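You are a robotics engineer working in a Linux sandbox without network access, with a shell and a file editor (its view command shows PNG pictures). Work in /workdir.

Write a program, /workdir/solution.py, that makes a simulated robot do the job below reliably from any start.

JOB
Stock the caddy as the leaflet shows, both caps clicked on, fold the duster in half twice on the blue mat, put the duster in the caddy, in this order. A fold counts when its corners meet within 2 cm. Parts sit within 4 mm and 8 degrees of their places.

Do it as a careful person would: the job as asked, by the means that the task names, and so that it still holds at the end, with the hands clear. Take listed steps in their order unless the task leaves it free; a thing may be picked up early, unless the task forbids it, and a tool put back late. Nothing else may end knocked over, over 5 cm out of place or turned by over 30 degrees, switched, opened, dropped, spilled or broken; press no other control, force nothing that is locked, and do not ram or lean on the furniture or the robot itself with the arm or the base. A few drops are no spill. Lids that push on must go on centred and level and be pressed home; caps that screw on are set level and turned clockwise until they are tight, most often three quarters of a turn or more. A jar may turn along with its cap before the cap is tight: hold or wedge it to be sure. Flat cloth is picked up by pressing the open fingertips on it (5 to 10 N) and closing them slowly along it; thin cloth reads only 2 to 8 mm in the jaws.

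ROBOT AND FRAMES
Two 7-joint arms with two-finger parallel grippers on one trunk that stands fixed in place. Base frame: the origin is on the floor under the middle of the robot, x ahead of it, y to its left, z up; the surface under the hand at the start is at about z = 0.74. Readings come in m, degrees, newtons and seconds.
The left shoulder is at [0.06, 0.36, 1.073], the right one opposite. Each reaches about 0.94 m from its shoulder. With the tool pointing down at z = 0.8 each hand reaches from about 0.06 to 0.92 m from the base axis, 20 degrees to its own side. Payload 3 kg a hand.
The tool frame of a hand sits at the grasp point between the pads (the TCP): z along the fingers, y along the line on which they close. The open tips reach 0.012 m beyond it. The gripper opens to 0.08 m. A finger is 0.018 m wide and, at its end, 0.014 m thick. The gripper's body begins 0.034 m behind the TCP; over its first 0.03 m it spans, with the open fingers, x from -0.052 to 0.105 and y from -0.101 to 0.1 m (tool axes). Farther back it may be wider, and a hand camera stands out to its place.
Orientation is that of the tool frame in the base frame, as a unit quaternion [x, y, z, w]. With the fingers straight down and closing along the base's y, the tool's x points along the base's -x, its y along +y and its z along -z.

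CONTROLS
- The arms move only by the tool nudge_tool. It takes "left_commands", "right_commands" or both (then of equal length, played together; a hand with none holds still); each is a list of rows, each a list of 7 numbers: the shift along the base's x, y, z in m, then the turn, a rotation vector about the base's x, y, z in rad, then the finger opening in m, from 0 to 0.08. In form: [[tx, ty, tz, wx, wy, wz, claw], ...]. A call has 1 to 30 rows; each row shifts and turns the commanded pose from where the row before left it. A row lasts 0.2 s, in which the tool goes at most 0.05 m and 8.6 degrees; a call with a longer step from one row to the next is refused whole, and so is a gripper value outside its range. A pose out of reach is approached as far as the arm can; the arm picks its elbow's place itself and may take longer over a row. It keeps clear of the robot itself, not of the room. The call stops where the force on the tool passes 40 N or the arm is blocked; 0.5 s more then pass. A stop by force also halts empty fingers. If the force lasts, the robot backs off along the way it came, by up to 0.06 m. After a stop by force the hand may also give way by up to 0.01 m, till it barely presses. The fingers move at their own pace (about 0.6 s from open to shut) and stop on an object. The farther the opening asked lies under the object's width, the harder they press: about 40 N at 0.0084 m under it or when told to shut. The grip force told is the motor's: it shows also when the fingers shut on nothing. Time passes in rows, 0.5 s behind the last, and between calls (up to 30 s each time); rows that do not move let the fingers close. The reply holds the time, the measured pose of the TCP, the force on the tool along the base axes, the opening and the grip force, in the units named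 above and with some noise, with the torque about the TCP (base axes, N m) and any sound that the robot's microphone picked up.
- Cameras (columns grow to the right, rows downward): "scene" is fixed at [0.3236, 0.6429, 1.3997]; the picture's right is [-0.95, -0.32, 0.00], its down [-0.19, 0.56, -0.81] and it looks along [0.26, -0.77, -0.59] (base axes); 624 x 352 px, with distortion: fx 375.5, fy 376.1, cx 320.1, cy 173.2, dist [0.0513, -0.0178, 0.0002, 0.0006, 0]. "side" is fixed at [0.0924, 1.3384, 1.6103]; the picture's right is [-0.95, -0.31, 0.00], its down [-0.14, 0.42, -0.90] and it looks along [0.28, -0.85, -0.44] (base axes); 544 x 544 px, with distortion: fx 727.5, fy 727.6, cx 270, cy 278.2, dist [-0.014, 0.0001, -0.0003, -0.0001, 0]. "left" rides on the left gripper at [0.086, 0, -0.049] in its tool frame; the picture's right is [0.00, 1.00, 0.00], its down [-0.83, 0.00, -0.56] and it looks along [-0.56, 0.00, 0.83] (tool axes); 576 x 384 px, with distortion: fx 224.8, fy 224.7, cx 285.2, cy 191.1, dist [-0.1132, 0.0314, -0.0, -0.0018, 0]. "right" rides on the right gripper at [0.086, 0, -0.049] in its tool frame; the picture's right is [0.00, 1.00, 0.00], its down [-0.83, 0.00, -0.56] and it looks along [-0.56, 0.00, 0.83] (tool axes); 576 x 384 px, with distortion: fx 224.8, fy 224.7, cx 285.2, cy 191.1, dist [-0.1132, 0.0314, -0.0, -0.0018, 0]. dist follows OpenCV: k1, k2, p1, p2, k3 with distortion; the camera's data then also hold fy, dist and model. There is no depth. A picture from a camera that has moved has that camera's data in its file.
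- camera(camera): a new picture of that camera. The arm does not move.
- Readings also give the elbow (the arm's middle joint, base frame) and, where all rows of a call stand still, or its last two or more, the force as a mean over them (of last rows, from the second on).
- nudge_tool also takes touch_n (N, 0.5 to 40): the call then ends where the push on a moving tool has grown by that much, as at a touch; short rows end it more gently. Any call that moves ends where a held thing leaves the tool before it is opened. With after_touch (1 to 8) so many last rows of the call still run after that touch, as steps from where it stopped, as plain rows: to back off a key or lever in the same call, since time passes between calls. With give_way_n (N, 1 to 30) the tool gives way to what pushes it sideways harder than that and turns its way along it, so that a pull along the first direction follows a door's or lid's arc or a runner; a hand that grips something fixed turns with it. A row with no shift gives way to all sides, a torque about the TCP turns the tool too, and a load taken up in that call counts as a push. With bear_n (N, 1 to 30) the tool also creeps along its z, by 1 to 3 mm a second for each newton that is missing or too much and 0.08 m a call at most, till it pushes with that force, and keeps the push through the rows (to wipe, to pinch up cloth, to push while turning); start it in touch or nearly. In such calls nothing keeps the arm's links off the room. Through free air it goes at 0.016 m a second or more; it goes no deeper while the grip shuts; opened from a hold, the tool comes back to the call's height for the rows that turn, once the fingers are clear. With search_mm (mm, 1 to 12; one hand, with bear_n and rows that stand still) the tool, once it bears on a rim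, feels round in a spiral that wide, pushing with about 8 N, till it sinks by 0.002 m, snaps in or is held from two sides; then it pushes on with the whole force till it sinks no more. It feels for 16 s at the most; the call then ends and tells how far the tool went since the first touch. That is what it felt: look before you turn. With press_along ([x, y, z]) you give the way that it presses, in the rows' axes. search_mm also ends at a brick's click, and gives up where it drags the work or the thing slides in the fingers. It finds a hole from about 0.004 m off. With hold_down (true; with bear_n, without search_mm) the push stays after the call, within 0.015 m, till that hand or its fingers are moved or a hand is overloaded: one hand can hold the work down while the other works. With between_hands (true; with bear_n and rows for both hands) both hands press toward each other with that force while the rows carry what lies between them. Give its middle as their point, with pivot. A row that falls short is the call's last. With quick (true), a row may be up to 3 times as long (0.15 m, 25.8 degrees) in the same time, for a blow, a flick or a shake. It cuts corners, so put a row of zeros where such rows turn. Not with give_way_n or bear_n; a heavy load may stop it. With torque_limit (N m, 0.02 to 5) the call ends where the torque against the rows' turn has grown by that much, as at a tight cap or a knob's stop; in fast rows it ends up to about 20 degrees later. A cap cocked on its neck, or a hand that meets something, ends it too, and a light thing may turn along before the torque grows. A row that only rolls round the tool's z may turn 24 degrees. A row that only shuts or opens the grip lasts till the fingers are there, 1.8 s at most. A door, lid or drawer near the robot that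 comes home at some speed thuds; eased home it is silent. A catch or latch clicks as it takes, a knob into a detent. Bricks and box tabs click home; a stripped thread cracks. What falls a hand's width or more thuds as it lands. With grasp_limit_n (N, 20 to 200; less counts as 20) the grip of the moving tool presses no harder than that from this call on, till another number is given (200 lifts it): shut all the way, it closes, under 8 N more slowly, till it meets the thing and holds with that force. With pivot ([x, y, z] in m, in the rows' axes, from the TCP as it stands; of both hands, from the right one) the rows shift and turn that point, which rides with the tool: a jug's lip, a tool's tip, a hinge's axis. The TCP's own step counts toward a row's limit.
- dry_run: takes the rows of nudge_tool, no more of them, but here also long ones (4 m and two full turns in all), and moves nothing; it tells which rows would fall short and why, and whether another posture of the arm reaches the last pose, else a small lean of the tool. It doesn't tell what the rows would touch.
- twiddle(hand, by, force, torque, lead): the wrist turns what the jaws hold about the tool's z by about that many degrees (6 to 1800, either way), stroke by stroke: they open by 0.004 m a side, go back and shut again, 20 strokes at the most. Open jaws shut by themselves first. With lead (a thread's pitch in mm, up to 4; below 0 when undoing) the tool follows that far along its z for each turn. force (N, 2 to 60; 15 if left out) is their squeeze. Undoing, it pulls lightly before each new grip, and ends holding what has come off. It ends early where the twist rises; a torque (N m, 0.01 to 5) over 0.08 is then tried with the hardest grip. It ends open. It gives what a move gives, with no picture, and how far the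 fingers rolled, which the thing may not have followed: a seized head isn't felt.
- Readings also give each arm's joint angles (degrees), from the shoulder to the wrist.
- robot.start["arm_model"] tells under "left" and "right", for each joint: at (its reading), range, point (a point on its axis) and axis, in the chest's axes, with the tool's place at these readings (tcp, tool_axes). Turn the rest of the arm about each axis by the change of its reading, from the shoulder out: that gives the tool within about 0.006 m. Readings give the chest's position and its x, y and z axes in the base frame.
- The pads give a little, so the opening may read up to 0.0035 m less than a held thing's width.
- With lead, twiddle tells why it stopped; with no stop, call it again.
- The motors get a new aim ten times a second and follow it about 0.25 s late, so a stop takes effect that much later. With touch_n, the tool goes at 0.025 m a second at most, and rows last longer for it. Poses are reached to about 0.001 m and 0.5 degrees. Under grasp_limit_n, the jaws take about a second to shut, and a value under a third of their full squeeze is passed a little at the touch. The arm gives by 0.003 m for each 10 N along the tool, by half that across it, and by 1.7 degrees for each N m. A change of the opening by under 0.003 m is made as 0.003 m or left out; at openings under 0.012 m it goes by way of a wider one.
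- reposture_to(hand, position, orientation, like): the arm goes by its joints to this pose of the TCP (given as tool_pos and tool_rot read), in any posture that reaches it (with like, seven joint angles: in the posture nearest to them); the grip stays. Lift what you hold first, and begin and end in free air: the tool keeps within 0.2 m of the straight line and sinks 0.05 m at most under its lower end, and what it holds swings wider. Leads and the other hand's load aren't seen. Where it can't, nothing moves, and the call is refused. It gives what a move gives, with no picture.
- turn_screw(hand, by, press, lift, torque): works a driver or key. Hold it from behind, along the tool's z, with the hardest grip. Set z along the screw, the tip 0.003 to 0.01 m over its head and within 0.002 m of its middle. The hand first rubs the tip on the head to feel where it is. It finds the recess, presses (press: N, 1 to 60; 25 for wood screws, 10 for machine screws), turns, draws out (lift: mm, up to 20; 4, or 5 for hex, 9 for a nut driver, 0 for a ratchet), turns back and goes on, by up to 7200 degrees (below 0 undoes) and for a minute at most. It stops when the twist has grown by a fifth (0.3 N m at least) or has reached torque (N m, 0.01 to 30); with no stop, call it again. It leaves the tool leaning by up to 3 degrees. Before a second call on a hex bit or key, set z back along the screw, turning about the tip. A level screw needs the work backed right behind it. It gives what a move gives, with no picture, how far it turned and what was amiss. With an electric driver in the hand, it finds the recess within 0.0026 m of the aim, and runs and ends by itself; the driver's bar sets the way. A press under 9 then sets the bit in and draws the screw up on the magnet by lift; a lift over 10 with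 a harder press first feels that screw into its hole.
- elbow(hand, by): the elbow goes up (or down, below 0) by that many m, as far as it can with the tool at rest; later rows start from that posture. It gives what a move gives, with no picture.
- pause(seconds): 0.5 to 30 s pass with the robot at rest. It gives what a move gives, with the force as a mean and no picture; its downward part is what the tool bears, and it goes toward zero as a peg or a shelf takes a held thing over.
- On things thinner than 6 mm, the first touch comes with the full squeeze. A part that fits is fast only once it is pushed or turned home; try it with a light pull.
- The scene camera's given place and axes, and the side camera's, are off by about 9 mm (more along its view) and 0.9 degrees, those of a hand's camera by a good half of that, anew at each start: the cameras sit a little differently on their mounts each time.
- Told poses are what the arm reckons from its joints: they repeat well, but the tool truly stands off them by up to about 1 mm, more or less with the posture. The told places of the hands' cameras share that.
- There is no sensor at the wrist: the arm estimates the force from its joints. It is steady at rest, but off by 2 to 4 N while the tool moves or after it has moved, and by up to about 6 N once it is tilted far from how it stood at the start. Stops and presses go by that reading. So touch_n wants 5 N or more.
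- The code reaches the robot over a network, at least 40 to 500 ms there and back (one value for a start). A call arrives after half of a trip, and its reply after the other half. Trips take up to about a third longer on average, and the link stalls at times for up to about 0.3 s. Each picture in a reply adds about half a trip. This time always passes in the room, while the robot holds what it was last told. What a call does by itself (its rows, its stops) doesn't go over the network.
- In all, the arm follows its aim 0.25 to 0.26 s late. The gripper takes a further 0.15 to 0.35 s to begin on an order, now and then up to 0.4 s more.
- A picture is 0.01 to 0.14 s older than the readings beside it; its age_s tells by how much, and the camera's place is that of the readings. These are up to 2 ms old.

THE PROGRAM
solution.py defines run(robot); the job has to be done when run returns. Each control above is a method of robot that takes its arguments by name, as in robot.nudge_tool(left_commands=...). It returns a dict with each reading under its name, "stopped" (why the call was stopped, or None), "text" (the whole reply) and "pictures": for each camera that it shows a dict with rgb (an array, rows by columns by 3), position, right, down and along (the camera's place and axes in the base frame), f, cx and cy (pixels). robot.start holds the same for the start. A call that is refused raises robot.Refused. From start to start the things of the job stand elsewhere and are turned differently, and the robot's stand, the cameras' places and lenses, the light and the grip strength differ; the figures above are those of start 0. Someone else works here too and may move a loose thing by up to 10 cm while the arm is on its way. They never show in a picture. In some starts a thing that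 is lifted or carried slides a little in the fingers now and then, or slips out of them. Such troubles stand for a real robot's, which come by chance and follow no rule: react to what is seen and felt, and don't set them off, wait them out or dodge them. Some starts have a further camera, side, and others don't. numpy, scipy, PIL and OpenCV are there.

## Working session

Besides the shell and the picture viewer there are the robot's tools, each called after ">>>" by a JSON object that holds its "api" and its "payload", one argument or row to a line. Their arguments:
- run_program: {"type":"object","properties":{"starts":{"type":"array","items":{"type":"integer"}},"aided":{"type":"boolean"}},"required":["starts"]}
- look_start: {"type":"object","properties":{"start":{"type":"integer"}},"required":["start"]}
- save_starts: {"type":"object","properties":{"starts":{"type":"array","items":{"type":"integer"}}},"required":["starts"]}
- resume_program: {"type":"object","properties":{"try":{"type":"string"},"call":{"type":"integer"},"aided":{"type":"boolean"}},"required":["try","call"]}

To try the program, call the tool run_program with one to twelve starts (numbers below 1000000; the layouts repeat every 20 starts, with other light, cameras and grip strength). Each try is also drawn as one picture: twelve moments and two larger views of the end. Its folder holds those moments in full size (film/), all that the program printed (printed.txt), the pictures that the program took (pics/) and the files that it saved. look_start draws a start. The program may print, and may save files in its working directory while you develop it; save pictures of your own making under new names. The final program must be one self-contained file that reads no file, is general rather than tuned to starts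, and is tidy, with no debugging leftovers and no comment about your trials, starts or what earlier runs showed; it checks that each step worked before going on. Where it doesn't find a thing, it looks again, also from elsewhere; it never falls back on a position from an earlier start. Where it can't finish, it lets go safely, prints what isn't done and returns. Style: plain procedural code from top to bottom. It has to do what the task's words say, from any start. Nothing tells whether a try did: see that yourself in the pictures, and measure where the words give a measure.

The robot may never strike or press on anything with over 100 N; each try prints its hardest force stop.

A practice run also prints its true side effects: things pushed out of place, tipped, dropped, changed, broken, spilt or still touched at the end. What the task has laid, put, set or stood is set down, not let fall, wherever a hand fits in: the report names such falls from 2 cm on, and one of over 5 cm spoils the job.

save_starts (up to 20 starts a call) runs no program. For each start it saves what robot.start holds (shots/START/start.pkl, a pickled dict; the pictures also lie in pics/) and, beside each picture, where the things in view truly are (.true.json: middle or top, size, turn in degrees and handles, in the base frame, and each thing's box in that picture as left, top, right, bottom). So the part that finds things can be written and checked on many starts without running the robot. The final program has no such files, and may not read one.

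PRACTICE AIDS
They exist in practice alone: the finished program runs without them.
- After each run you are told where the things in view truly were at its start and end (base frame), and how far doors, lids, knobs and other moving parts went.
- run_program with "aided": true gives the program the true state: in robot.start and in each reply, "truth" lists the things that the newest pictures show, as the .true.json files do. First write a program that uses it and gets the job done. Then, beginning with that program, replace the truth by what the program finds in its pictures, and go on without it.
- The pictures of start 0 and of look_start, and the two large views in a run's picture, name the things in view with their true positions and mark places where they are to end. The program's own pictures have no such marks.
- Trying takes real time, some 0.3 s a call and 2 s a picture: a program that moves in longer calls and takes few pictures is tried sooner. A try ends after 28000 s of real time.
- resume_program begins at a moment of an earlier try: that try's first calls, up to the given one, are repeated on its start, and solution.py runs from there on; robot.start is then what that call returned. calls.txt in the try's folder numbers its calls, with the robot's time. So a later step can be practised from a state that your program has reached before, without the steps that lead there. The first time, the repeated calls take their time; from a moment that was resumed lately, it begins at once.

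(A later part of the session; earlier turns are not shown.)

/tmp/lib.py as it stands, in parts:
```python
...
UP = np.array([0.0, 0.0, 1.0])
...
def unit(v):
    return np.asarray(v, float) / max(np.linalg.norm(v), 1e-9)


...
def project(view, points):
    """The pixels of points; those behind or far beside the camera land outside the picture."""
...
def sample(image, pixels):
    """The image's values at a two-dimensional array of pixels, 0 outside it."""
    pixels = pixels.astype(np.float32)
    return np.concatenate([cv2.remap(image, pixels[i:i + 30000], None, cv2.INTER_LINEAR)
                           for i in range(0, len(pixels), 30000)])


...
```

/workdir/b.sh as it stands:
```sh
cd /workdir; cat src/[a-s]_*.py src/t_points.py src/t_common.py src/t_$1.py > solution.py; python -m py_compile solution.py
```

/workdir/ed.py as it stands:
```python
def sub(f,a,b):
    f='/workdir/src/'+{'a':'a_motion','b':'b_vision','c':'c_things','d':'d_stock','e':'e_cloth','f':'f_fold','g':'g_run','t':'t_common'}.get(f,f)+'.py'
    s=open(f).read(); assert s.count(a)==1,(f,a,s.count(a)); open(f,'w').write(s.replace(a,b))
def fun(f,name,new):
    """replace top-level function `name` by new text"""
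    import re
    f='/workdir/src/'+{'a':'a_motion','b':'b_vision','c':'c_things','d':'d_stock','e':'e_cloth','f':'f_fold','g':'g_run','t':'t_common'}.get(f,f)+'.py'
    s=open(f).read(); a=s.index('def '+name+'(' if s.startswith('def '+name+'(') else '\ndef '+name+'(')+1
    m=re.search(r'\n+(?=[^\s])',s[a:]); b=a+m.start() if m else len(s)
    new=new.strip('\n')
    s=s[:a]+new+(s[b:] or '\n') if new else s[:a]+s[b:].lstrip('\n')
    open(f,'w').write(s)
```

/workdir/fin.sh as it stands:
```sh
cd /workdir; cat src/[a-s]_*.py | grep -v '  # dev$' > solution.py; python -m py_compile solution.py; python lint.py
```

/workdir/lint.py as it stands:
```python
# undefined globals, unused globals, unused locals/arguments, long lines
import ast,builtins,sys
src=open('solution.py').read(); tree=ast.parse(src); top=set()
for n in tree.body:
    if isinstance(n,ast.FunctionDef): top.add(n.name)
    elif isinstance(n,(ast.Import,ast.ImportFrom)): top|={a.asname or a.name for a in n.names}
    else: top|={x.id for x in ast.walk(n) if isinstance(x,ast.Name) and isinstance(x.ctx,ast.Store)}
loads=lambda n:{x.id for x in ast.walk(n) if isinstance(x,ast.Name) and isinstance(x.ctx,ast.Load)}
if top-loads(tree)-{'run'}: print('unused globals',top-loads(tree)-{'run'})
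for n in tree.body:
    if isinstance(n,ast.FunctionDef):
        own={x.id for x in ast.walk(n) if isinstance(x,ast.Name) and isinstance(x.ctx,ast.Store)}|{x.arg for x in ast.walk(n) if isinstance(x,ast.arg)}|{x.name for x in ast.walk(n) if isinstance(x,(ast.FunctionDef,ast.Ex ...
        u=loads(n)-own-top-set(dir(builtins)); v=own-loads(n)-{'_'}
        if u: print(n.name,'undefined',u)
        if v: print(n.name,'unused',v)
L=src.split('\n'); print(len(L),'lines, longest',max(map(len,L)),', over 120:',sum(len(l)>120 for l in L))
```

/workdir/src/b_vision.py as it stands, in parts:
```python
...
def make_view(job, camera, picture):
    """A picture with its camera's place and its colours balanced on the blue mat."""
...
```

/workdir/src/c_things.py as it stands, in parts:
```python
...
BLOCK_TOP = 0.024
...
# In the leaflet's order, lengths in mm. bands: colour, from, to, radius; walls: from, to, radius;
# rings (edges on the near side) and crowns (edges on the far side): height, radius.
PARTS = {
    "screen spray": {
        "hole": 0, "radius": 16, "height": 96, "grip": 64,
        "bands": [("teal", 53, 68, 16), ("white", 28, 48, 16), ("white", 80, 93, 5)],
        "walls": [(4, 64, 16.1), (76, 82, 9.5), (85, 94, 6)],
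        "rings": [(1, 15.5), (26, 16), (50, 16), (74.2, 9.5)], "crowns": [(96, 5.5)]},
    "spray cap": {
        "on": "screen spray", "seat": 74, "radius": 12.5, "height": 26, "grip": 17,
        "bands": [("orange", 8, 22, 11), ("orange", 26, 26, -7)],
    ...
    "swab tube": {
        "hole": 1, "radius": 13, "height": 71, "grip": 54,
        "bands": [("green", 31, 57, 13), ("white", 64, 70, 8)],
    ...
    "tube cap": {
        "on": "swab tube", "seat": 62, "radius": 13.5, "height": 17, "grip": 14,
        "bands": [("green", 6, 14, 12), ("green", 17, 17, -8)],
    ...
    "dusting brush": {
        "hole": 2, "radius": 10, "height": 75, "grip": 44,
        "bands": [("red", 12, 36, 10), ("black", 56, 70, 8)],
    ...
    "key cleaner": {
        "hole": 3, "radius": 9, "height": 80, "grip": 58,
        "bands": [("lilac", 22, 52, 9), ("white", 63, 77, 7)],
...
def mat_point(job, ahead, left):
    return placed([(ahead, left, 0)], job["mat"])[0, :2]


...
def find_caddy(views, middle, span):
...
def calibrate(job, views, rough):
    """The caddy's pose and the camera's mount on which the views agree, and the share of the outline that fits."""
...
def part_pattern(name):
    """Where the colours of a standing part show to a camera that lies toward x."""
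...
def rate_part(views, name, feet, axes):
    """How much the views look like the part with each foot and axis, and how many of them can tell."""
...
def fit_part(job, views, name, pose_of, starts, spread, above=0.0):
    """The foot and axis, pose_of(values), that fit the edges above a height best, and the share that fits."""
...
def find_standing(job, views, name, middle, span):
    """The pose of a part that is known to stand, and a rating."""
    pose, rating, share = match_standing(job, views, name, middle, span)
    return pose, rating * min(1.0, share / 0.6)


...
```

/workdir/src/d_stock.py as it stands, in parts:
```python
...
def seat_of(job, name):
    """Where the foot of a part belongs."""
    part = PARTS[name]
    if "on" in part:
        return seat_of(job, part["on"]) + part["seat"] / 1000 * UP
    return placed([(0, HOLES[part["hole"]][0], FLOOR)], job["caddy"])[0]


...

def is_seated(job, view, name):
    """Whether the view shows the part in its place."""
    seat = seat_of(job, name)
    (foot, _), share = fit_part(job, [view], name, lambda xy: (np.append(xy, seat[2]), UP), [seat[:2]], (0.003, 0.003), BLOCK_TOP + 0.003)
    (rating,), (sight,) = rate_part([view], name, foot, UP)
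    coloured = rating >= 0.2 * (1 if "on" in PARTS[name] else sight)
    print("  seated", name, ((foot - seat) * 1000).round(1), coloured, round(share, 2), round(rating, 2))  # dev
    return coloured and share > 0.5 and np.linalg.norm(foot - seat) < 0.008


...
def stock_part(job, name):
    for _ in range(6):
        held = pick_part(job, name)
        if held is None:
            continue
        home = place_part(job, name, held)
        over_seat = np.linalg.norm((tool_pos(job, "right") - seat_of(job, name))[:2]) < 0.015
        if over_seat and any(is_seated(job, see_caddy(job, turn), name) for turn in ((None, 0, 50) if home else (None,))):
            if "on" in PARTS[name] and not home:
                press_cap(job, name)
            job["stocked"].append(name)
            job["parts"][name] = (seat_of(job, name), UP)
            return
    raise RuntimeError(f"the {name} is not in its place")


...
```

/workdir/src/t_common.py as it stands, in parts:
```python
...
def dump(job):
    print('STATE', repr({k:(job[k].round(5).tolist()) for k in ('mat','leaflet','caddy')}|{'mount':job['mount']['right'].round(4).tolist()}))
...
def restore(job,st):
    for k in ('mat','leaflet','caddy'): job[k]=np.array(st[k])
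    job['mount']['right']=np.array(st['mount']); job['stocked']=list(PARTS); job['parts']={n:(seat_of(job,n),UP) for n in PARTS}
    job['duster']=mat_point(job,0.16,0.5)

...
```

View /workdir/v/a.png

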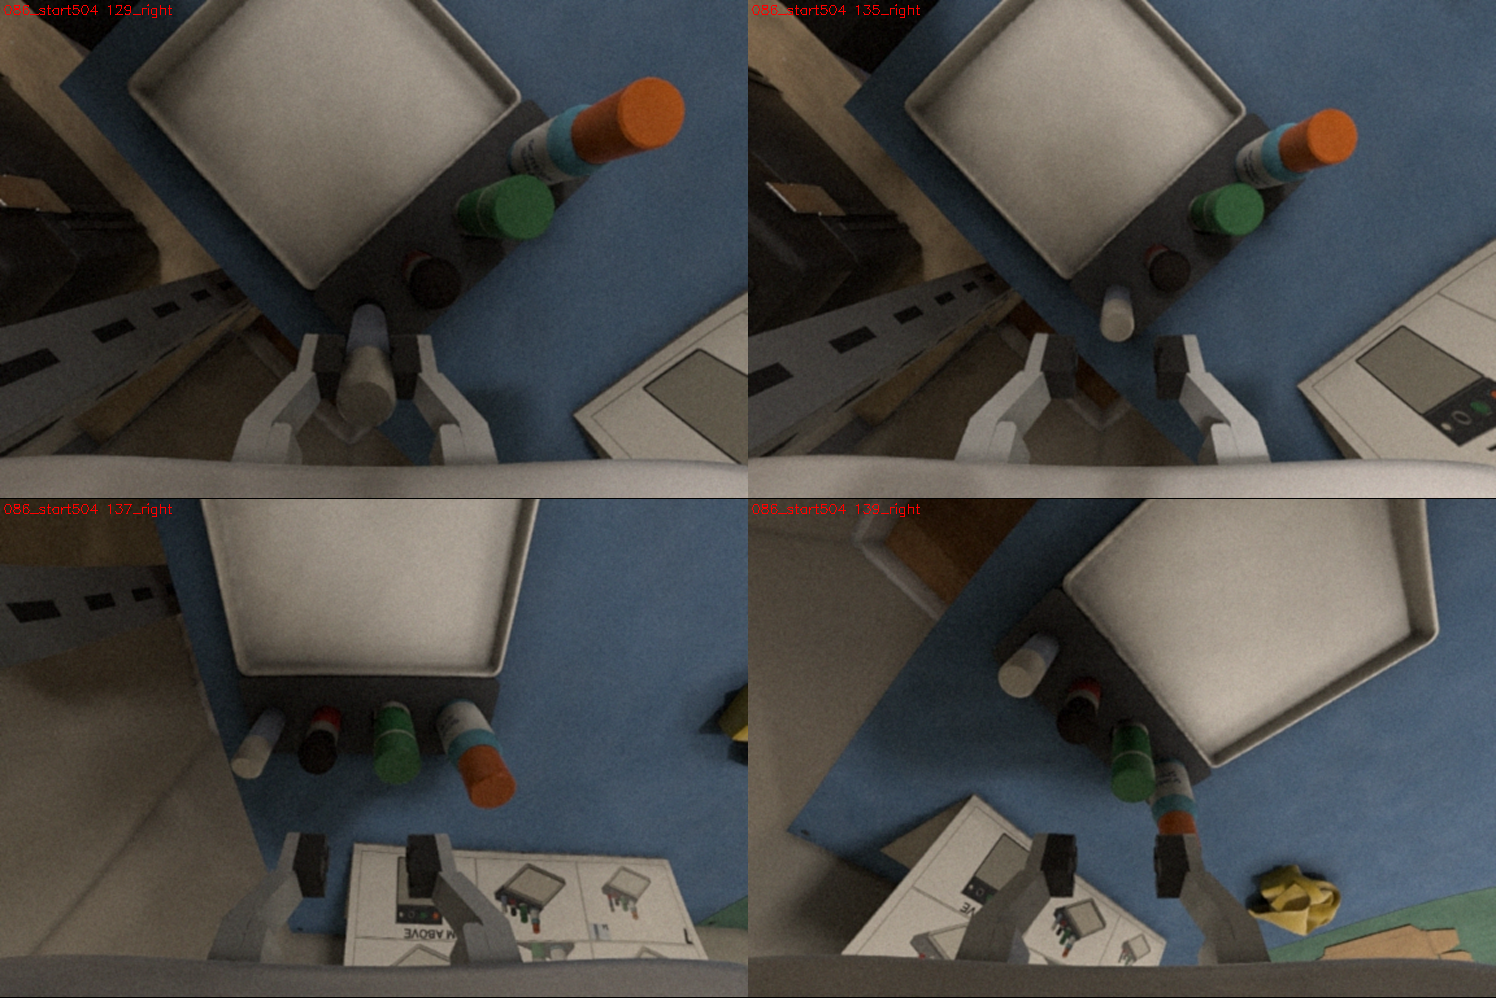

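```bash
cd /workdir && sh b.sh all && cat > t16.py <<'E'
import glob,json,cv2,os,sys,numpy as np, solution as S
from scipy.spatial.transform import Rotation as R
def load(job,f,w=.03):
    j=json.load(open(f[:-3]+'json')); j['rgb']=cv2.imread(f)[:,:,::-1]
    y=np.array(j['right']); z=.83*np.array(j['along'])-.56*np.array(j['down']); rot=R.from_matrix(np.array([np.cross(y,z),y,z]).T)
    job['now']={'right_tool_pos':np.array(j['position'])-rot.apply(S.CAMERA_PLACE),'right_tool_rot':rot.as_quat(),'right_gripper_width':w}
    return S.make_view(job,'right',j)
if __name__=='__main__':
  fs=sorted(glob.glob('runs/086_start504/pics/*right.png'))
  job={'now':{},'balance':{},'mount':{'right':np.zeros(6)},'parts':{}}
  vs=[load(job,f,.08) for f in fs[:9]]
  val,share=S.calibrate(job,vs[5:9],np.array([.466,-.3856,0])); print(val.round(3),share)
  S.restore(job,dict(S.ST31,caddy=val[:3],mount=val[3:]))
  for f in fs[28:33]:
    v=load(job,f); print(f)
    for n in S.PARTS: S.is_seated(job,v,n)
E
python t16.py; sed -n '/^def survey/,/^def search_part/p' src/d_stock.py; sed -n '/^def colour_match/,/^def find_pattern/p' src/b_vision.py;  sed -n '/^def find_standing/,$p' src/c_things.py
```

```text
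[  0.466  -0.385   0.195   1.059  -0.891 -17.017   0.174   0.018   0.512] 0.9872029250457038
runs/086_start504/pics/123_right.png
  seated screen spray [1.1 4.6 0. ] True 0.75 0.0
  seated spray cap [-0.8 -0.5  0. ] True 0.77 0.84
  seated swab tube [-1.6  2.6  0. ] True 0.84 0.0
  seated tube cap [-1.4  2.2  0. ] True 0.67 0.63
  seated dusting brush [ 0.9 -0.2  0. ] True 0.87 0.51
  seated key cleaner [-0.2 -2.6  0. ] False 0.48 0.0
runs/086_start504/pics/129_right.png
  seated screen spray [-1.6 -0.6  0. ] False 0.64 0.0
  seated spray cap [-1.2 -0.3  0. ] True 0.89 0.97
  seated swab tube [-2.1  1.2  0. ] False 0.79 0.0
  seated tube cap [-1.6  2.2  0. ] True 0.67 0.73
  seated dusting brush [1.7 1.9 0. ] True 0.61 0.1
  seated key cleaner [-0.8  1.2  0. ] False 0.72 0.03
runs/086_start504/pics/135_right.png
  seated screen spray [-2.1 -3.4  0. ] False 0.62 0.0
  seated spray cap [-1.  -0.6  0. ] True 0.74 0.91
  seated swab tube [-1.9  1.1  0. ] False 0.78 0.0
  seated tube cap [-1.5  1.8  0. ] True 0.73 0.8
  seated dusting brush [0.6 0.9 0. ] True 0.65 0.05
  seated key cleaner [-0.   0.5  0. ] False 0.91 0.12
runs/086_start504/pics/137_right.png
  seated screen spray [-1.5 -1.   0. ] False 0.61 0.0
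  seated spray cap [-0.9 -0.6  0. ] True 0.84 0.88
  seated swab tube [-2.3  1.8  0. ] False 0.78 0.0
  seated tube cap [-1.5  1.8  0. ] True 0.65 0.57
  seated dusting brush [ 0.7 -0.1  0. ] True 1.0 0.45
  seated key cleaner [-0.1  1.   0. ] False 0.97 0.15
runs/086_start504/pics/139_right.png
  seated screen spray [-1.6 -1.2  0. ] True 0.74 0.0
  seated spray cap [-0.8 -1.   0. ] False 0.45 0.0
  seated swab tube [-1.9  1.   0. ] False 0.79 0.0
  seated tube cap [-1.7  1.2  0. ] True 0.8 0.45
  seated dusting brush [ 0.8 -0.1  0. ] True 0.94 0.38
  seated key cleaner [0.1 0.8 0. ] False 0.92 0.12
def survey(job):
    """Finds the mat, the leaflet, the caddy and the parts, and how the right hand's camera sits on its mount."""
    views = [make_view(job, hand, job["now"]["pictures"][hand]) for hand in HANDS]
    follow(job, {hand: [(at(tool_pos(job, hand), 0.38), None)] for hand in HANDS})
    for ahead in (0.42, 0.58, 0.32):
        follow(job, {"left": [(at((ahead, 0.32), 0.38), -70)], "right": [(at((ahead, -0.2), 0.4), (0, -15))]}, rest=1)
        views += [look(job, hand) for hand in HANDS]
        job["mat"], mat_rating = find_mat(views)
        job["caddy"], caddy_rating = find_caddy(views, (*mat_point(job, 0.25, 0.25), 0), (0.24, 0.24, 180))
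        if min(mat_rating, caddy_rating) > 0.4:
            break
    else:
        raise RuntimeError("the mat or the caddy was not found")
    job["leaflet"], _ = find_leaflet(job, views)
    views += [look_from(job, mat_point(job, ahead, left), 0.26, yaw) for ahead, left, yaw in ((0.16, 0.42, 0), (0.3, 0.28, 0))]
    for _ in range(3):
        close = [look_from(job, job["caddy"][:2] + ahead * heading(yaw), height, yaw)
                 for yaw, height, ahead in ((0, 0.24, 0.0), (-75, 0.13, 0.02), (0, 0.13, 0.0), (0, 0.13, 0.07), (80, 0.13, 0.02))]
        values, share = calibrate(job, close, find_caddy(close, job["caddy"], (0.12, 0.12, 36))[0])
        print("calib", values.round(3), round(share, 2))  # dev
        if share > 0.75:
            break
        job["caddy"], _ = find_caddy(close[-1:], job["caddy"], (0.12, 0.12, 36))
    else:
        raise RuntimeError("the holes of the caddy were not found")
    job["caddy"], job["mount"]["right"] = values[:3], values[3:]
    views = [mounted(view, values[3:]) for view in views[1:-2:2] + views[-2:] + close]
    job["mat"], _ = find_mat(views, job["mat"])
    job["leaflet"], _ = find_leaflet(job, views)
    job["heap"] = find_heap(job, views)
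    job["duster"] = job["heap"].mean(axis=0)[:2] if len(job["heap"]) else mat_point(job, 0.2, 0.5)
    for name in PARTS:
        pose, rating = find_standing(job, views, name, mat_point(job, 0.3, 0.33), 0.33)
        print(name, pose[0].round(4), round(rating, 2))  # dev
        if rating > 0.2:
            job["parts"][name] = pose


def update_things(job, view, held=None):
    """Follows the caddy and the loose parts that the view shows, in case someone has moved them."""
    pose, share = fit_caddy(job, view, job["caddy"])
    outline = caddy_outline(view, job["caddy"])
    near = np.linalg.norm(view["place"][:2] - job["caddy"][:2]) < 0.22
    if near and share < 0.5 and unhidden(job, outline).mean() > 0.5:
        pose, share = fit_caddy(job, view, match_holes(view, find_caddy([view], job["caddy"], (0.12, 0.12, 48))[0]))
        print("caddy sought", pose, share)  # dev
    if near and share > 0.6 and unhidden(job, outline).mean() > 0.4:
        job["caddy"] = pose
        job["parts"].update({name: (seat_of(job, name), UP) for name in job["stocked"]})
    for name, (foot, axis) in list(job["parts"].items()):
        rating, count = rate_part([past_others(job, view, name)], name, foot, axis)
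        if name not in job["stocked"] + [held] and count[0] > 0.9 and rating[0] < 0.2:
            pose, rating = find_standing(job, [view], name, foot, 0.12)
            print("  moved?", name, pose[0].round(4), round(rating, 2))  # dev
            if rating > 0.55:
                job["parts"][name] = pose


def search_part(job, name):
def colour_match(view, pattern):
    """How well a pattern, [(colour, points for each pose), ...], shows at each pose, and how much is in sight."""
    match, sight = 1.0, 1.0
    for colour, points in pattern:
        pixels = project(view, points)
        seen = sample(view["masks"]["seen"], pixels)
        shown = (sample(view["masks"][colour.removeprefix("not ")], pixels) * seen).sum(axis=1) / (seen.sum(axis=1) + 1e-3)
        if colour.startswith("not "):
            match = match * (1 - shown)
        else:
            match, sight = match * shown, np.minimum(sight, seen.mean(axis=1))
    return match ** (2 / len(pattern)), sight


def best_pose(rate, middle, span, step, rounds=3):
    """The best rated pose on a grid that is refined round by round, and its rating."""
    middle, span, step = (np.array(v, float) for v in (middle, span, step))
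    for _ in range(rounds):
        poses = middle + grid(*[s * np.arange(-round(w / s), round(w / s) + 1) for w, s in zip(span, step)])
        rating = rate(poses)
        near_best = (rating >= 0.99 * rating.max()) & np.all(np.abs(poses - poses[rating.argmax()]) <= 3 * step, axis=1)
        middle, span, step = poses[near_best].mean(axis=0), np.minimum(span, 1.2 * step), 0.4 * step
    return middle, rating.max()


def find_pattern(views, pattern, middle, span, step, rounds=3):
def find_standing(job, views, name, middle, span):
    """The pose of a part that is known to stand, and a rating."""
    pose, rating, share = match_standing(job, views, name, middle, span)
    return pose, rating * min(1.0, share / 0.6)


def find_lying(job, views, name, middle, span):
    """Where near the middle the part most likely lies on its side: its pose and a rating."""
    def pose_of(values):
        ends = placed(grid(np.array([0, 1000]) - np.mean(part["bands"][0][1:3]), 0, part["radius"]) / 1000, values)
        return ends[..., 0, :], ends[..., 1, :] - ends[..., 0, :]

    def rate(poses):
        return may_rest_at(job, poses) * rate_part(views, name, *pose_of(poses))[0]

    part, views = PARTS[name], [past_others(job, view, name) for view in views]
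    steps, turns = np.arange(-span, span, 0.008), np.arange(0, 181, 20 if "on" in part else 180)
    poses = (*middle[:2], 0) + grid(steps, steps, np.arange(0, 360, 15))
    ratings, fits = rate(poses), []
    for _ in range(40 // len(turns)):
        coarse = poses[ratings.argmax()]
        rough, rating = best_pose(rate, coarse, (0.009, 0.009, 18), (0.003, 0.003, 6), 2)
        pose, share = fit_part(job, views, name, pose_of, [rough + (0, 0, turn) for turn in turns], (0.005, 0.005, 10))
        fits.append((pose, rating * share ** 2))
        if fits[-1][1] >= max(f[1] for f in fits): note = pose[0].round(4), round(bearing(pose[1])), round(rating, 2), round(share, 2)  # dev
        ratings[np.all(np.abs(wrap(poses - coarse)) < (0.025, 0.025, 180 if "on" in part else 35), axis=1)] = 0
        if fits[-1][1] > 0.6 * ratings.max():
            break
    print("    lying", *note)  # dev
    return max(fits, key=lambda fit: fit[1])


def find_resting(job, views, name, middle, span):
    """The pose of a part that may stand or lie, and a rating."""
    pose, rating, share = match_standing(job, views, name, middle, span)
    print("    standing", pose[0].round(4), round(rating, 2), round(share, 2))  # dev
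    standing = pose, rating * min(1.0, share / 0.8) ** 2
    return max(standing, find_lying(job, views, name, middle, span), key=lambda fit: fit[1])


def open_end_first(views, name, foot, axis):
    """The pose of a cap with its foot at the open end, which is darker inside than on its rim."""
    ends = [(foot, axis), reversed_pose(name, foot, axis)]
    view, near = max(((view, k) for view in views for k in (0, 1)),
                     key=lambda seen: unit(ends[seen[1]][0] - seen[0]["place"]) @ ends[seen[1]][1])
    middle = ends[near][0]
    spokes = hull_of(name, *ends[near])[:12] - middle
    rim, inside = sample(view["light"], project(view, np.array([middle + 0.88 * spokes, middle + 0.4 * spokes]))).mean(axis=1)
    print("    hollow", round(rim - inside, 2))  # dev
    return ends[near if rim - inside > 0.5 else 1 - near]
```

```bash
cd /workdir && cat > t17.py <<'E'
import glob,json,cv2,os,sys,numpy as np, solution as S
from t16 import load
from multiprocessing import Pool
def one(d):
    fs=sorted(glob.glob(d+'/pics/*right.png'),key=lambda f:int(os.path.basename(f).split('_')[0]))
    job={'now':{},'balance':{},'mount':{'right':np.zeros(6)},'parts':{}}
    vs=[load(job,f,.08) for f in fs[:9]]
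    mid=(*(vs[6]['place'][:2]+(.086,0)),0)
    val,share=S.calibrate(job,vs[4:9],S.find_caddy(vs[4:9],mid,(.06,.06,180))[0])
    if share<.8: return []
    S.restore(job,dict(S.ST31,caddy=val[:3],mount=val[3:])); out=[]; allp=dict(job['parts'])
    for i,f in enumerate(fs[:36]):
        p=json.load(open(f[:-3]+'json'))['position']
        if i<5 or np.linalg.norm(p[:2]-val[:2])>.15 or p[2]>.97: continue
        v=load(job,f,.03)
        for k,n in enumerate(S.PARTS):
            if 'on' in S.PARTS[n]: continue
            seat=S.seat_of(job,n); job['parts']={m:allp[m] for m in list(S.PARTS)[:k]}
            (foot,_),share=S.fit_part(job,[v],n,lambda xy:(np.append(xy,seat[2]),S.UP),[seat[:2]],(0.003,0.003),S.BLOCK_TOP+0.003)
            (r,),(w,)=S.rate_part([v],n,foot,S.UP)
            out.append((d,i,n,share,1000*np.linalg.norm(foot-seat),r,w,np.linalg.norm(job['now']['right_tool_pos'][:2]-seat[:2]),job['now']['right_tool_pos'][2]))
    return out
if __name__=='__main__':
    import pickle
    with Pool(2) as p: R=sum(p.map(one,sorted(glob.glob('runs/086*')+glob.glob('runs/080*'))),[])
    pickle.dump(R,open('v/t17.pkl','wb'))
E
time python t17.py; python - <<'E'
import pickle,numpy as np
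R=pickle.load(open('v/t17.pkl','rb'))
for n in ('screen spray','swab tube','dusting brush','key cleaner'):
    A=[r for r in R if r[2]==n and r[1]<=(8 if n=='screen spray' else 14)]
    print(n,len(A),'absent',[(round(r[3],2),round(r[4]),round(float(r[5]),2)) for r in sorted(A,key=lambda r:-r[3])[:8]].__repr__().replace('np.float64',''))
    P=[r for r in R if r[2]==n and r[1]>=26 and abs(r[8]-.89)<.003]
    print('   check',len(P),[(round(r[3],2),round(r[4]),round(float(r[5]),2)) for r in sorted(P,key=lambda r:r[3])[:8]].__repr__().replace('np.float64',''))
E
```

```text
screen spray 72 absent [((0.73), 1, 0.0), ((0.72), 1, 0.0), ((0.71), 1, 0.0), ((0.7), 1, 0.0), ((0.69), 1, 0.0), ((0.65), 1, 0.0), ((0.6), 1, 0.0), ((0.59), 1, 0.0)]
   check 21 [((0.41), 2, 0.0), ((0.44), 2, 0.0), ((0.46), 2, 0.0), ((0.5), 1, 0.0), ((0.51), 2, 0.0), ((0.52), 3, 0.0), ((0.52), 2, 0.0), ((0.52), 3, 0.0)]
swab tube 149 absent [((0.86), 2, 0.0), ((0.79), 2, 0.0), ((0.78), 2, 0.0), ((0.78), 2, 0.0), ((0.76), 1, 0.0), ((0.74), 1, 0.0), ((0.72), 2, 0.0), ((0.72), 1, 0.0)]
   check 21 [((0.69), 2, 0.0), ((0.72), 1, 0.0), ((0.72), 1, 0.0), ((0.78), 3, 0.0), ((0.79), 2, 0.0), ((0.81), 1, 0.0), ((0.83), 0, 0.0), ((0.84), 1, 0.0)]
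dusting brush 149 absent [((1.0), 3, 0.0), ((1.0), 3, 0.0), ((1.0), 3, 0.0), ((1.0), 3, 0.0), ((1.0), 3, 0.0), ((1.0), 2, 0.0), ((1.0), 3, 0.0), ((1.0), 2, 0.0)]
   check 21 [((0.94), 1, 0.47), ((0.94), 1, 0.38), ((0.97), 1, 0.36), ((0.97), 1, 0.49), ((0.97), 1, 0.5), ((0.97), 1, 0.5), ((0.97), 0, 0.51), ((0.97), 1, 0.47)]
key cleaner 149 absent [((0.8), 1, 0.0), ((0.8), 1, 0.0), ((0.8), 1, 0.0), ((0.69), 1, 0.0), ((0.63), 1, 0.0), ((0.62), 4, 0.01), ((0.59), 1, 0.0), ((0.58), 1, 0.08)]
   check 21 [((0.94), 1, 0.12), ((0.97), 1, 0.4), ((0.97), 1, 0.15), ((0.97), 1, 0.55), ((0.98), 1, 0.27), ((0.98), 1, 0.39), ((0.98), 0, 0.47), ((0.98), 1, 0.39)]
real	1m22.707s
user	2m35.230s
sys	0m5.562s
```

```bash
cd /workdir && python - <<'E'
import pickle,numpy as np
R=pickle.load(open('v/t17.pkl','rb'))
f=lambda A:' '.join('%d/%d/%d'%(100*r[3],100*r[5],100*r[6]) for r in A)
for n in ('screen spray','swab tube','dusting brush','key cleaner'):
    A=[r for r in R if r[2]==n and r[1]<=(8 if n=='screen spray' else 14) and r[5]>.03]
    print(n,'absent',f(sorted(A,key=lambda r:-r[3])[:8]))
    P={}
    for r in R:
        if r[2]==n and r[7]<.006 and r[1]>9: P.setdefault(r[0],[]).append(r)
    print('   placed',f(sorted([p[1] for p in P.values() if len(p)>1],key=lambda r:r[5])))
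E
```

```text
screen spray absent 44/5/100
   placed 91/18/100 90/25/100 89/25/100 96/26/100 95/27/100 84/29/100 90/29/100 96/30/100 89/31/100 90/31/100 93/32/100 85/33/100 82/33/100 84/35/100 87/36/100 88/36/100 87/38/100 86/43/100
swab tube absent 46/9/100
   placed 51/0/100 41/0/100 98/44/100 96/44/100 96/51/100 93/53/100 93/55/100 98/56/100 98/58/100 98/59/100 98/59/100 98/60/100 96/61/100 96/64/100 98/65/100 96/69/100 100/72/100 86/73/100
dusting brush absent 90/6/37 87/16/100 87/3/20 87/16/100 80/3/36 80/7/47 74/6/43 70/6/39
   placed 96/44/100 90/45/100 90/47/100 93/47/100 100/47/100 93/48/100 96/48/100 100/48/100 96/50/100 90/50/100 96/51/100 93/52/100 87/53/100 96/57/100 93/58/100 96/60/100 90/65/100
key cleaner absent 57/7/100 56/3/100 49/9/100 48/3/100 45/5/100 41/3/100 40/5/100 40/6/100
   placed 93/11/52 90/11/58 90/20/51 93/20/100 95/28/100 96/33/100 98/37/100 100/46/100 98/47/100 100/53/100
```

```bash
cd /workdir && cat > t18.py <<'E'
import glob,json,cv2,os,sys,re,numpy as np, solution as S
from t16 import load
for n in S.PARTS:
    sv=[];hv=[]
    for f in glob.glob('runs/0[4-8]*/printed.txt'):
        L=open(f).read()
        m=re.search(r'^'+n+r' \[.*\] ([\d.]+)',L,re.M); h=re.search(r'^hover '+n+r' .*\] ([\d.]+)',L,re.M)
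        if m: sv.append(float(m[1]))
        if h: hv.append(float(h[1]))
    print(n,len(sv),sorted(sv)[:6],sorted(hv)[:8])
fs=sorted(glob.glob('runs/086_start504/pics/*right.png'))
job={'now':{},'balance':{},'mount':{'right':np.zeros(6)},'parts':{}}
S.restore(job,dict(S.ST31,caddy=[.466,-.385,.195],mount=[1.059,-0.891,-17.017,0.174,0.018,0.512])); job['parts']={}
vs=[load(job,f,.08) for f in fs[:9]]
for n in S.PARTS:
    p,r=S.find_standing(job,vs,n,S.mat_point(job,.3,.33),.33); job['parts'][n]=p; print(n,p[0].round(3),round(r,2))
job['parts']={}
print(S.find_standing(job,[load(job,fs[28],.036)],'key cleaner',p[0],.02))
for i in (28,30,31,32):
    v=load(job,fs[i]); foot=p[0] if i==28 else S.seat_of(job,'key cleaner')
    toward=S.unit((v['place']-foot)*(1,1,0)); fr=np.array([toward,np.cross(S.UP,toward),S.UP])
    for c,pts in S.part_pattern('key cleaner'):
        px=S.project(v,(foot+pts@fr)[None]); print(i,c,S.sample(v['masks'][c.replace('not ','')],px).mean().round(2),S.sample(v['tint'],px)[0].mean(0).round(2),S.sample(v['light'],px).mean().round(2))
E
python t18.py
```

```text
screen spray 90 [0.22, 0.49, 0.5, 0.5, 0.51, 0.51] [0.58, 0.62, 0.65, 0.65, 0.65, 0.66, 0.66, 0.66]
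spray cap 90 [0.1, 0.11, 0.22, 0.24, 0.25, 0.25] [0.28, 0.3, 0.35, 0.35, 0.35, 0.36, 0.37, 0.38]
swab tube 90 [0.57, 0.57, 0.57, 0.58, 0.64, 0.66] [0.71, 0.71, 0.74, 0.74, 0.75, 0.77, 0.77, 0.78]
tube cap 90 [0.16, 0.18, 0.19, 0.2, 0.2, 0.2] [0.45, 0.46, 0.52, 0.53, 0.54, 0.54, 0.56, 0.57]
dusting brush 90 [0.65, 0.69, 0.71, 0.75, 0.75, 0.75] [0.49, 0.53, 0.54, 0.57, 0.64, 0.66, 0.69, 0.71]
key cleaner 90 [0.74, 0.76, 0.77, 0.77, 0.78, 0.78] [0.01, 0.63, 0.66, 0.67, 0.67, 0.68, 0.72, 0.74]
screen spray [ 0.436 -0.24   0.74 ] 0.59
spray cap [ 0.219 -0.231  0.74 ] 0.25
swab tube [ 0.598 -0.273  0.74 ] 0.73
tube cap [ 0.243 -0.134  0.74 ] 0.22
dusting brush [ 0.524 -0.212  0.74 ] 0.85
key cleaner [ 0.531 -0.341  0.74 ] 0.72
((array([ 0.53129318, -0.34094013,  0.74      ]), array([0., 0., 1.])), np.float64(0.7011821731072342))
28 lilac 0.62 [-0.15  0.14] -0.48
28 white 0.9 [ 0.03 -0.09] 0.06
28 not lilac 0.07 [-0.26  0.19] -0.49
28 not lilac 0.25 [-0.22  0.16] -0.75
30 lilac 0.05 [-0.04  0.05] -0.55
30 white 0.95 [ 0.04 -0.1 ] 0.15
30 not lilac 0.0 [ 0.04 -0.04] -0.93
30 not lilac 0.09 [-0.11  0.06] -1.08
31 lilac 0.06 [-0.05  0.07] -0.86
31 white 0.42 [ 0.05 -0.13] -0.23
31 not lilac 0.02 [-0.09 -0.06] -1.31
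31 not lilac 0.09 [-0.13  0.03] -1.19
32 lilac 0.05 [-0.04  0.04] -0.9
32 white 0.32 [ 0.05 -0.14] -0.3
32 not lilac 0.0 [ 0.05 -0.16] -1.52
32 not lilac 0.0 [ 0.06 -0.09] -1.41
```

```bash
cd /workdir && python - <<'E'
from ed import *
for a,v in (('"grip": 64,',0.08),('"grip": 17,',0.2),('"grip": 54,',0.15),('"grip": 14,',0.2),('"grip": 44,',0.22),('"grip": 58,',0.03)):
    sub('c',a,a+f' "faintest": {v},')
sub('c','''# rings (edges on the near side) and crowns (edges on the far side): height, radius.
''','''# rings (edges on the near side) and crowns (edges on the far side): height, radius;
# faintest: the least rating of its colours in the shade of the caddy.
''')
fun('d','is_seated','''def is_seated(job, view, name):
    """Whether the view shows the part's edges and colours in its place."""
    part, seat = PARTS[name], seat_of(job, name)
    (foot, _), share = fit_part(job, [view], name, lambda xy: (np.append(xy, seat[2]), UP), [seat[:2]], (0.003, 0.003), BLOCK_TOP + 0.003)
    rating = rate_part([view], name, foot, UP)[0][0]
    print("  seated", name, ((foot - seat) * 1000).round(1), round(rating, 2), round(share, 2))  # dev
    return rating > part["faintest"] and share > (0.5 if "on" in part else 0.68) and np.linalg.norm(foot - seat) < 0.008
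''')
sub('d','for turn in ((None, 0, 50) if home else (None,))','for turn in (None, 0, 50)')
E
sh b.sh all; python t16.py | tail -21; sed -n '/^def stock_part/,$p' src/d_stock.py
```

```text
runs/086_start504/pics/135_right.png
  seated screen spray [-2.1 -3.4  0. ] 0.0 0.62
  seated spray cap [-1.  -0.6  0. ] 0.91 0.74
  seated swab tube [-1.9  1.1  0. ] 0.0 0.78
  seated tube cap [-1.5  1.8  0. ] 0.8 0.73
  seated dusting brush [0.6 0.9 0. ] 0.05 0.65
  seated key cleaner [-0.   0.5  0. ] 0.12 0.91
runs/086_start504/pics/137_right.png
  seated screen spray [-1.5 -1.   0. ] 0.0 0.61
  seated spray cap [-0.9 -0.6  0. ] 0.88 0.84
  seated swab tube [-2.3  1.8  0. ] 0.0 0.78
  seated tube cap [-1.5  1.8  0. ] 0.57 0.65
  seated dusting brush [ 0.7 -0.1  0. ] 0.45 1.0
  seated key cleaner [-0.1  1.   0. ] 0.15 0.97
runs/086_start504/pics/139_right.png
  seated screen spray [-1.6 -1.2  0. ] 0.0 0.74
  seated spray cap [-0.8 -1.   0. ] 0.0 0.45
  seated swab tube [-1.9  1.   0. ] 0.0 0.79
  seated tube cap [-1.7  1.2  0. ] 0.45 0.8
  seated dusting brush [ 0.8 -0.1  0. ] 0.38 0.94
  seated key cleaner [0.1 0.8 0. ] 0.12 0.92
def stock_part(job, name):
    for _ in range(6):
        held = pick_part(job, name)
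        if held is None:
            continue
        home = place_part(job, name, held)
        over_seat = np.linalg.norm((tool_pos(job, "right") - seat_of(job, name))[:2]) < 0.015
        if over_seat and any(is_seated(job, see_caddy(job, turn), name) for turn in (None, 0, 50)):
            if "on" in PARTS[name] and not home:
                press_cap(job, name)
            job["stocked"].append(name)
            job["parts"][name] = (seat_of(job, name), UP)
            return
    raise RuntimeError(f"the {name} is not in its place")


def check_stock(job):
    """Looks at the caddy anew, from several sides if need be; returns the parts that are not in their places."""
    park(job, "left")
    seen = set()
    for turn in (0, 35, 70):
        view = see_caddy(job, turn)
        for name in set(job["stocked"]) - seen:
            if is_seated(job, view, name):
                seen |= {name, PARTS[name].get("on", name)}
        if seen == set(job["stocked"]):
            break
    for name in set(job["stocked"]) - seen:
        job["stocked"].remove(name)
        del job["parts"][name]
    return [name for name in PARTS if name not in seen]


def stock_caddy(job):
    missing = list(PARTS)
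    for _ in range(3):
        for name in missing:
            stock_part(job, name)
        missing = check_stock(job)
        if not missing:
            return
    raise RuntimeError(f"the {missing[0]} does not stay in its place")
```

View /workdir/runs/086_start509/film.png

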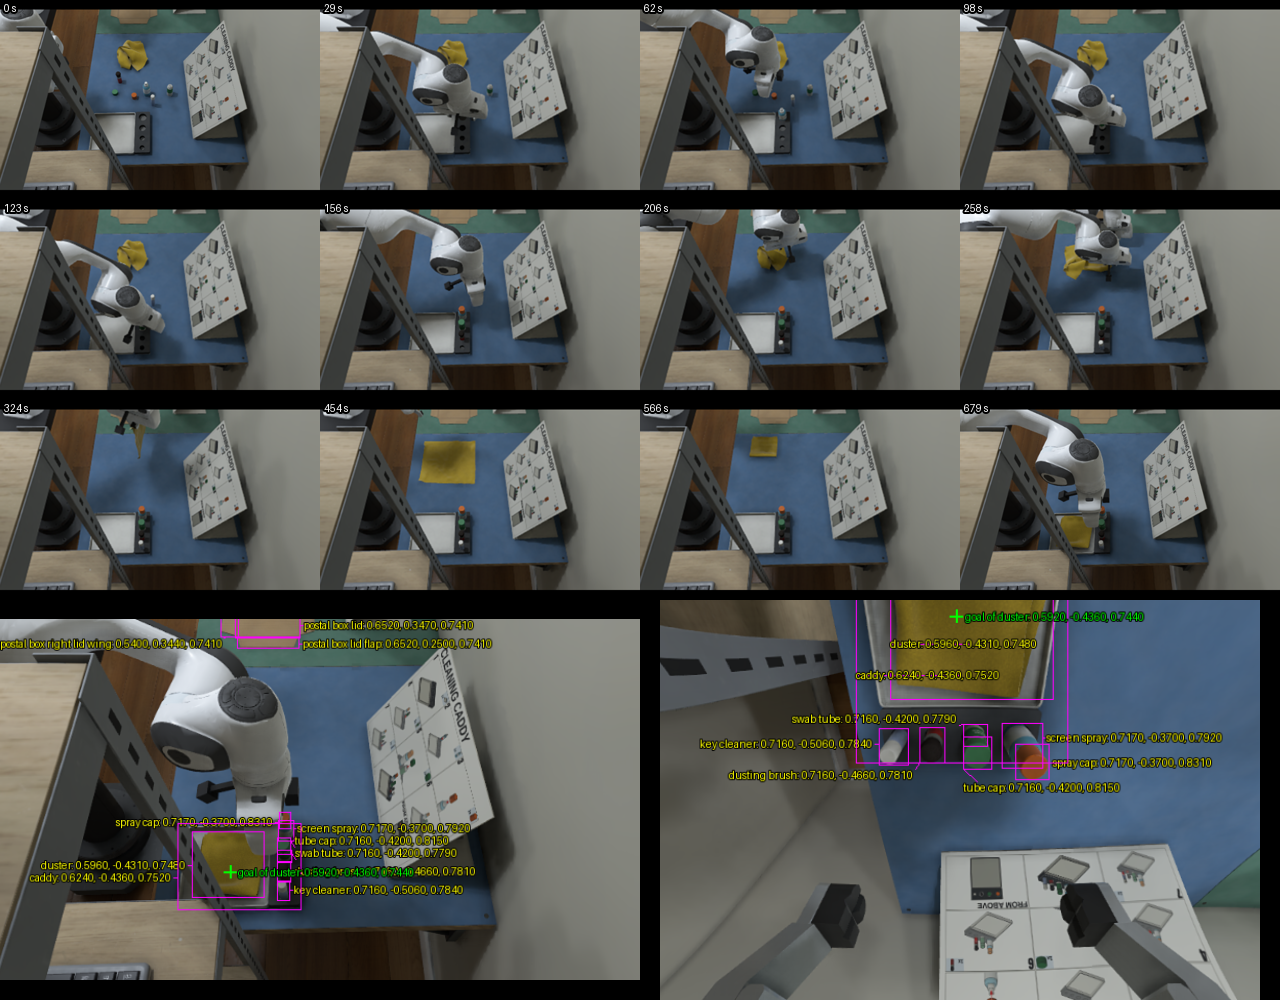

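```bash
cd /workdir && sh fin.sh && grep -n "print\|# dev\|truth" solution.py; rm -rf src_bak13; cp -r src src_bak13; cp solution.py src_bak13/solution_087.py
```

```text
1915 lines, longest 143 , over 120: 69
1908:        print(f"Stopped: {trouble}.")
1912:            print(f"Not done: the {name} is not in its place.")
1914:        print("Not done: the duster does not lie in the caddy with its corners together.")
```

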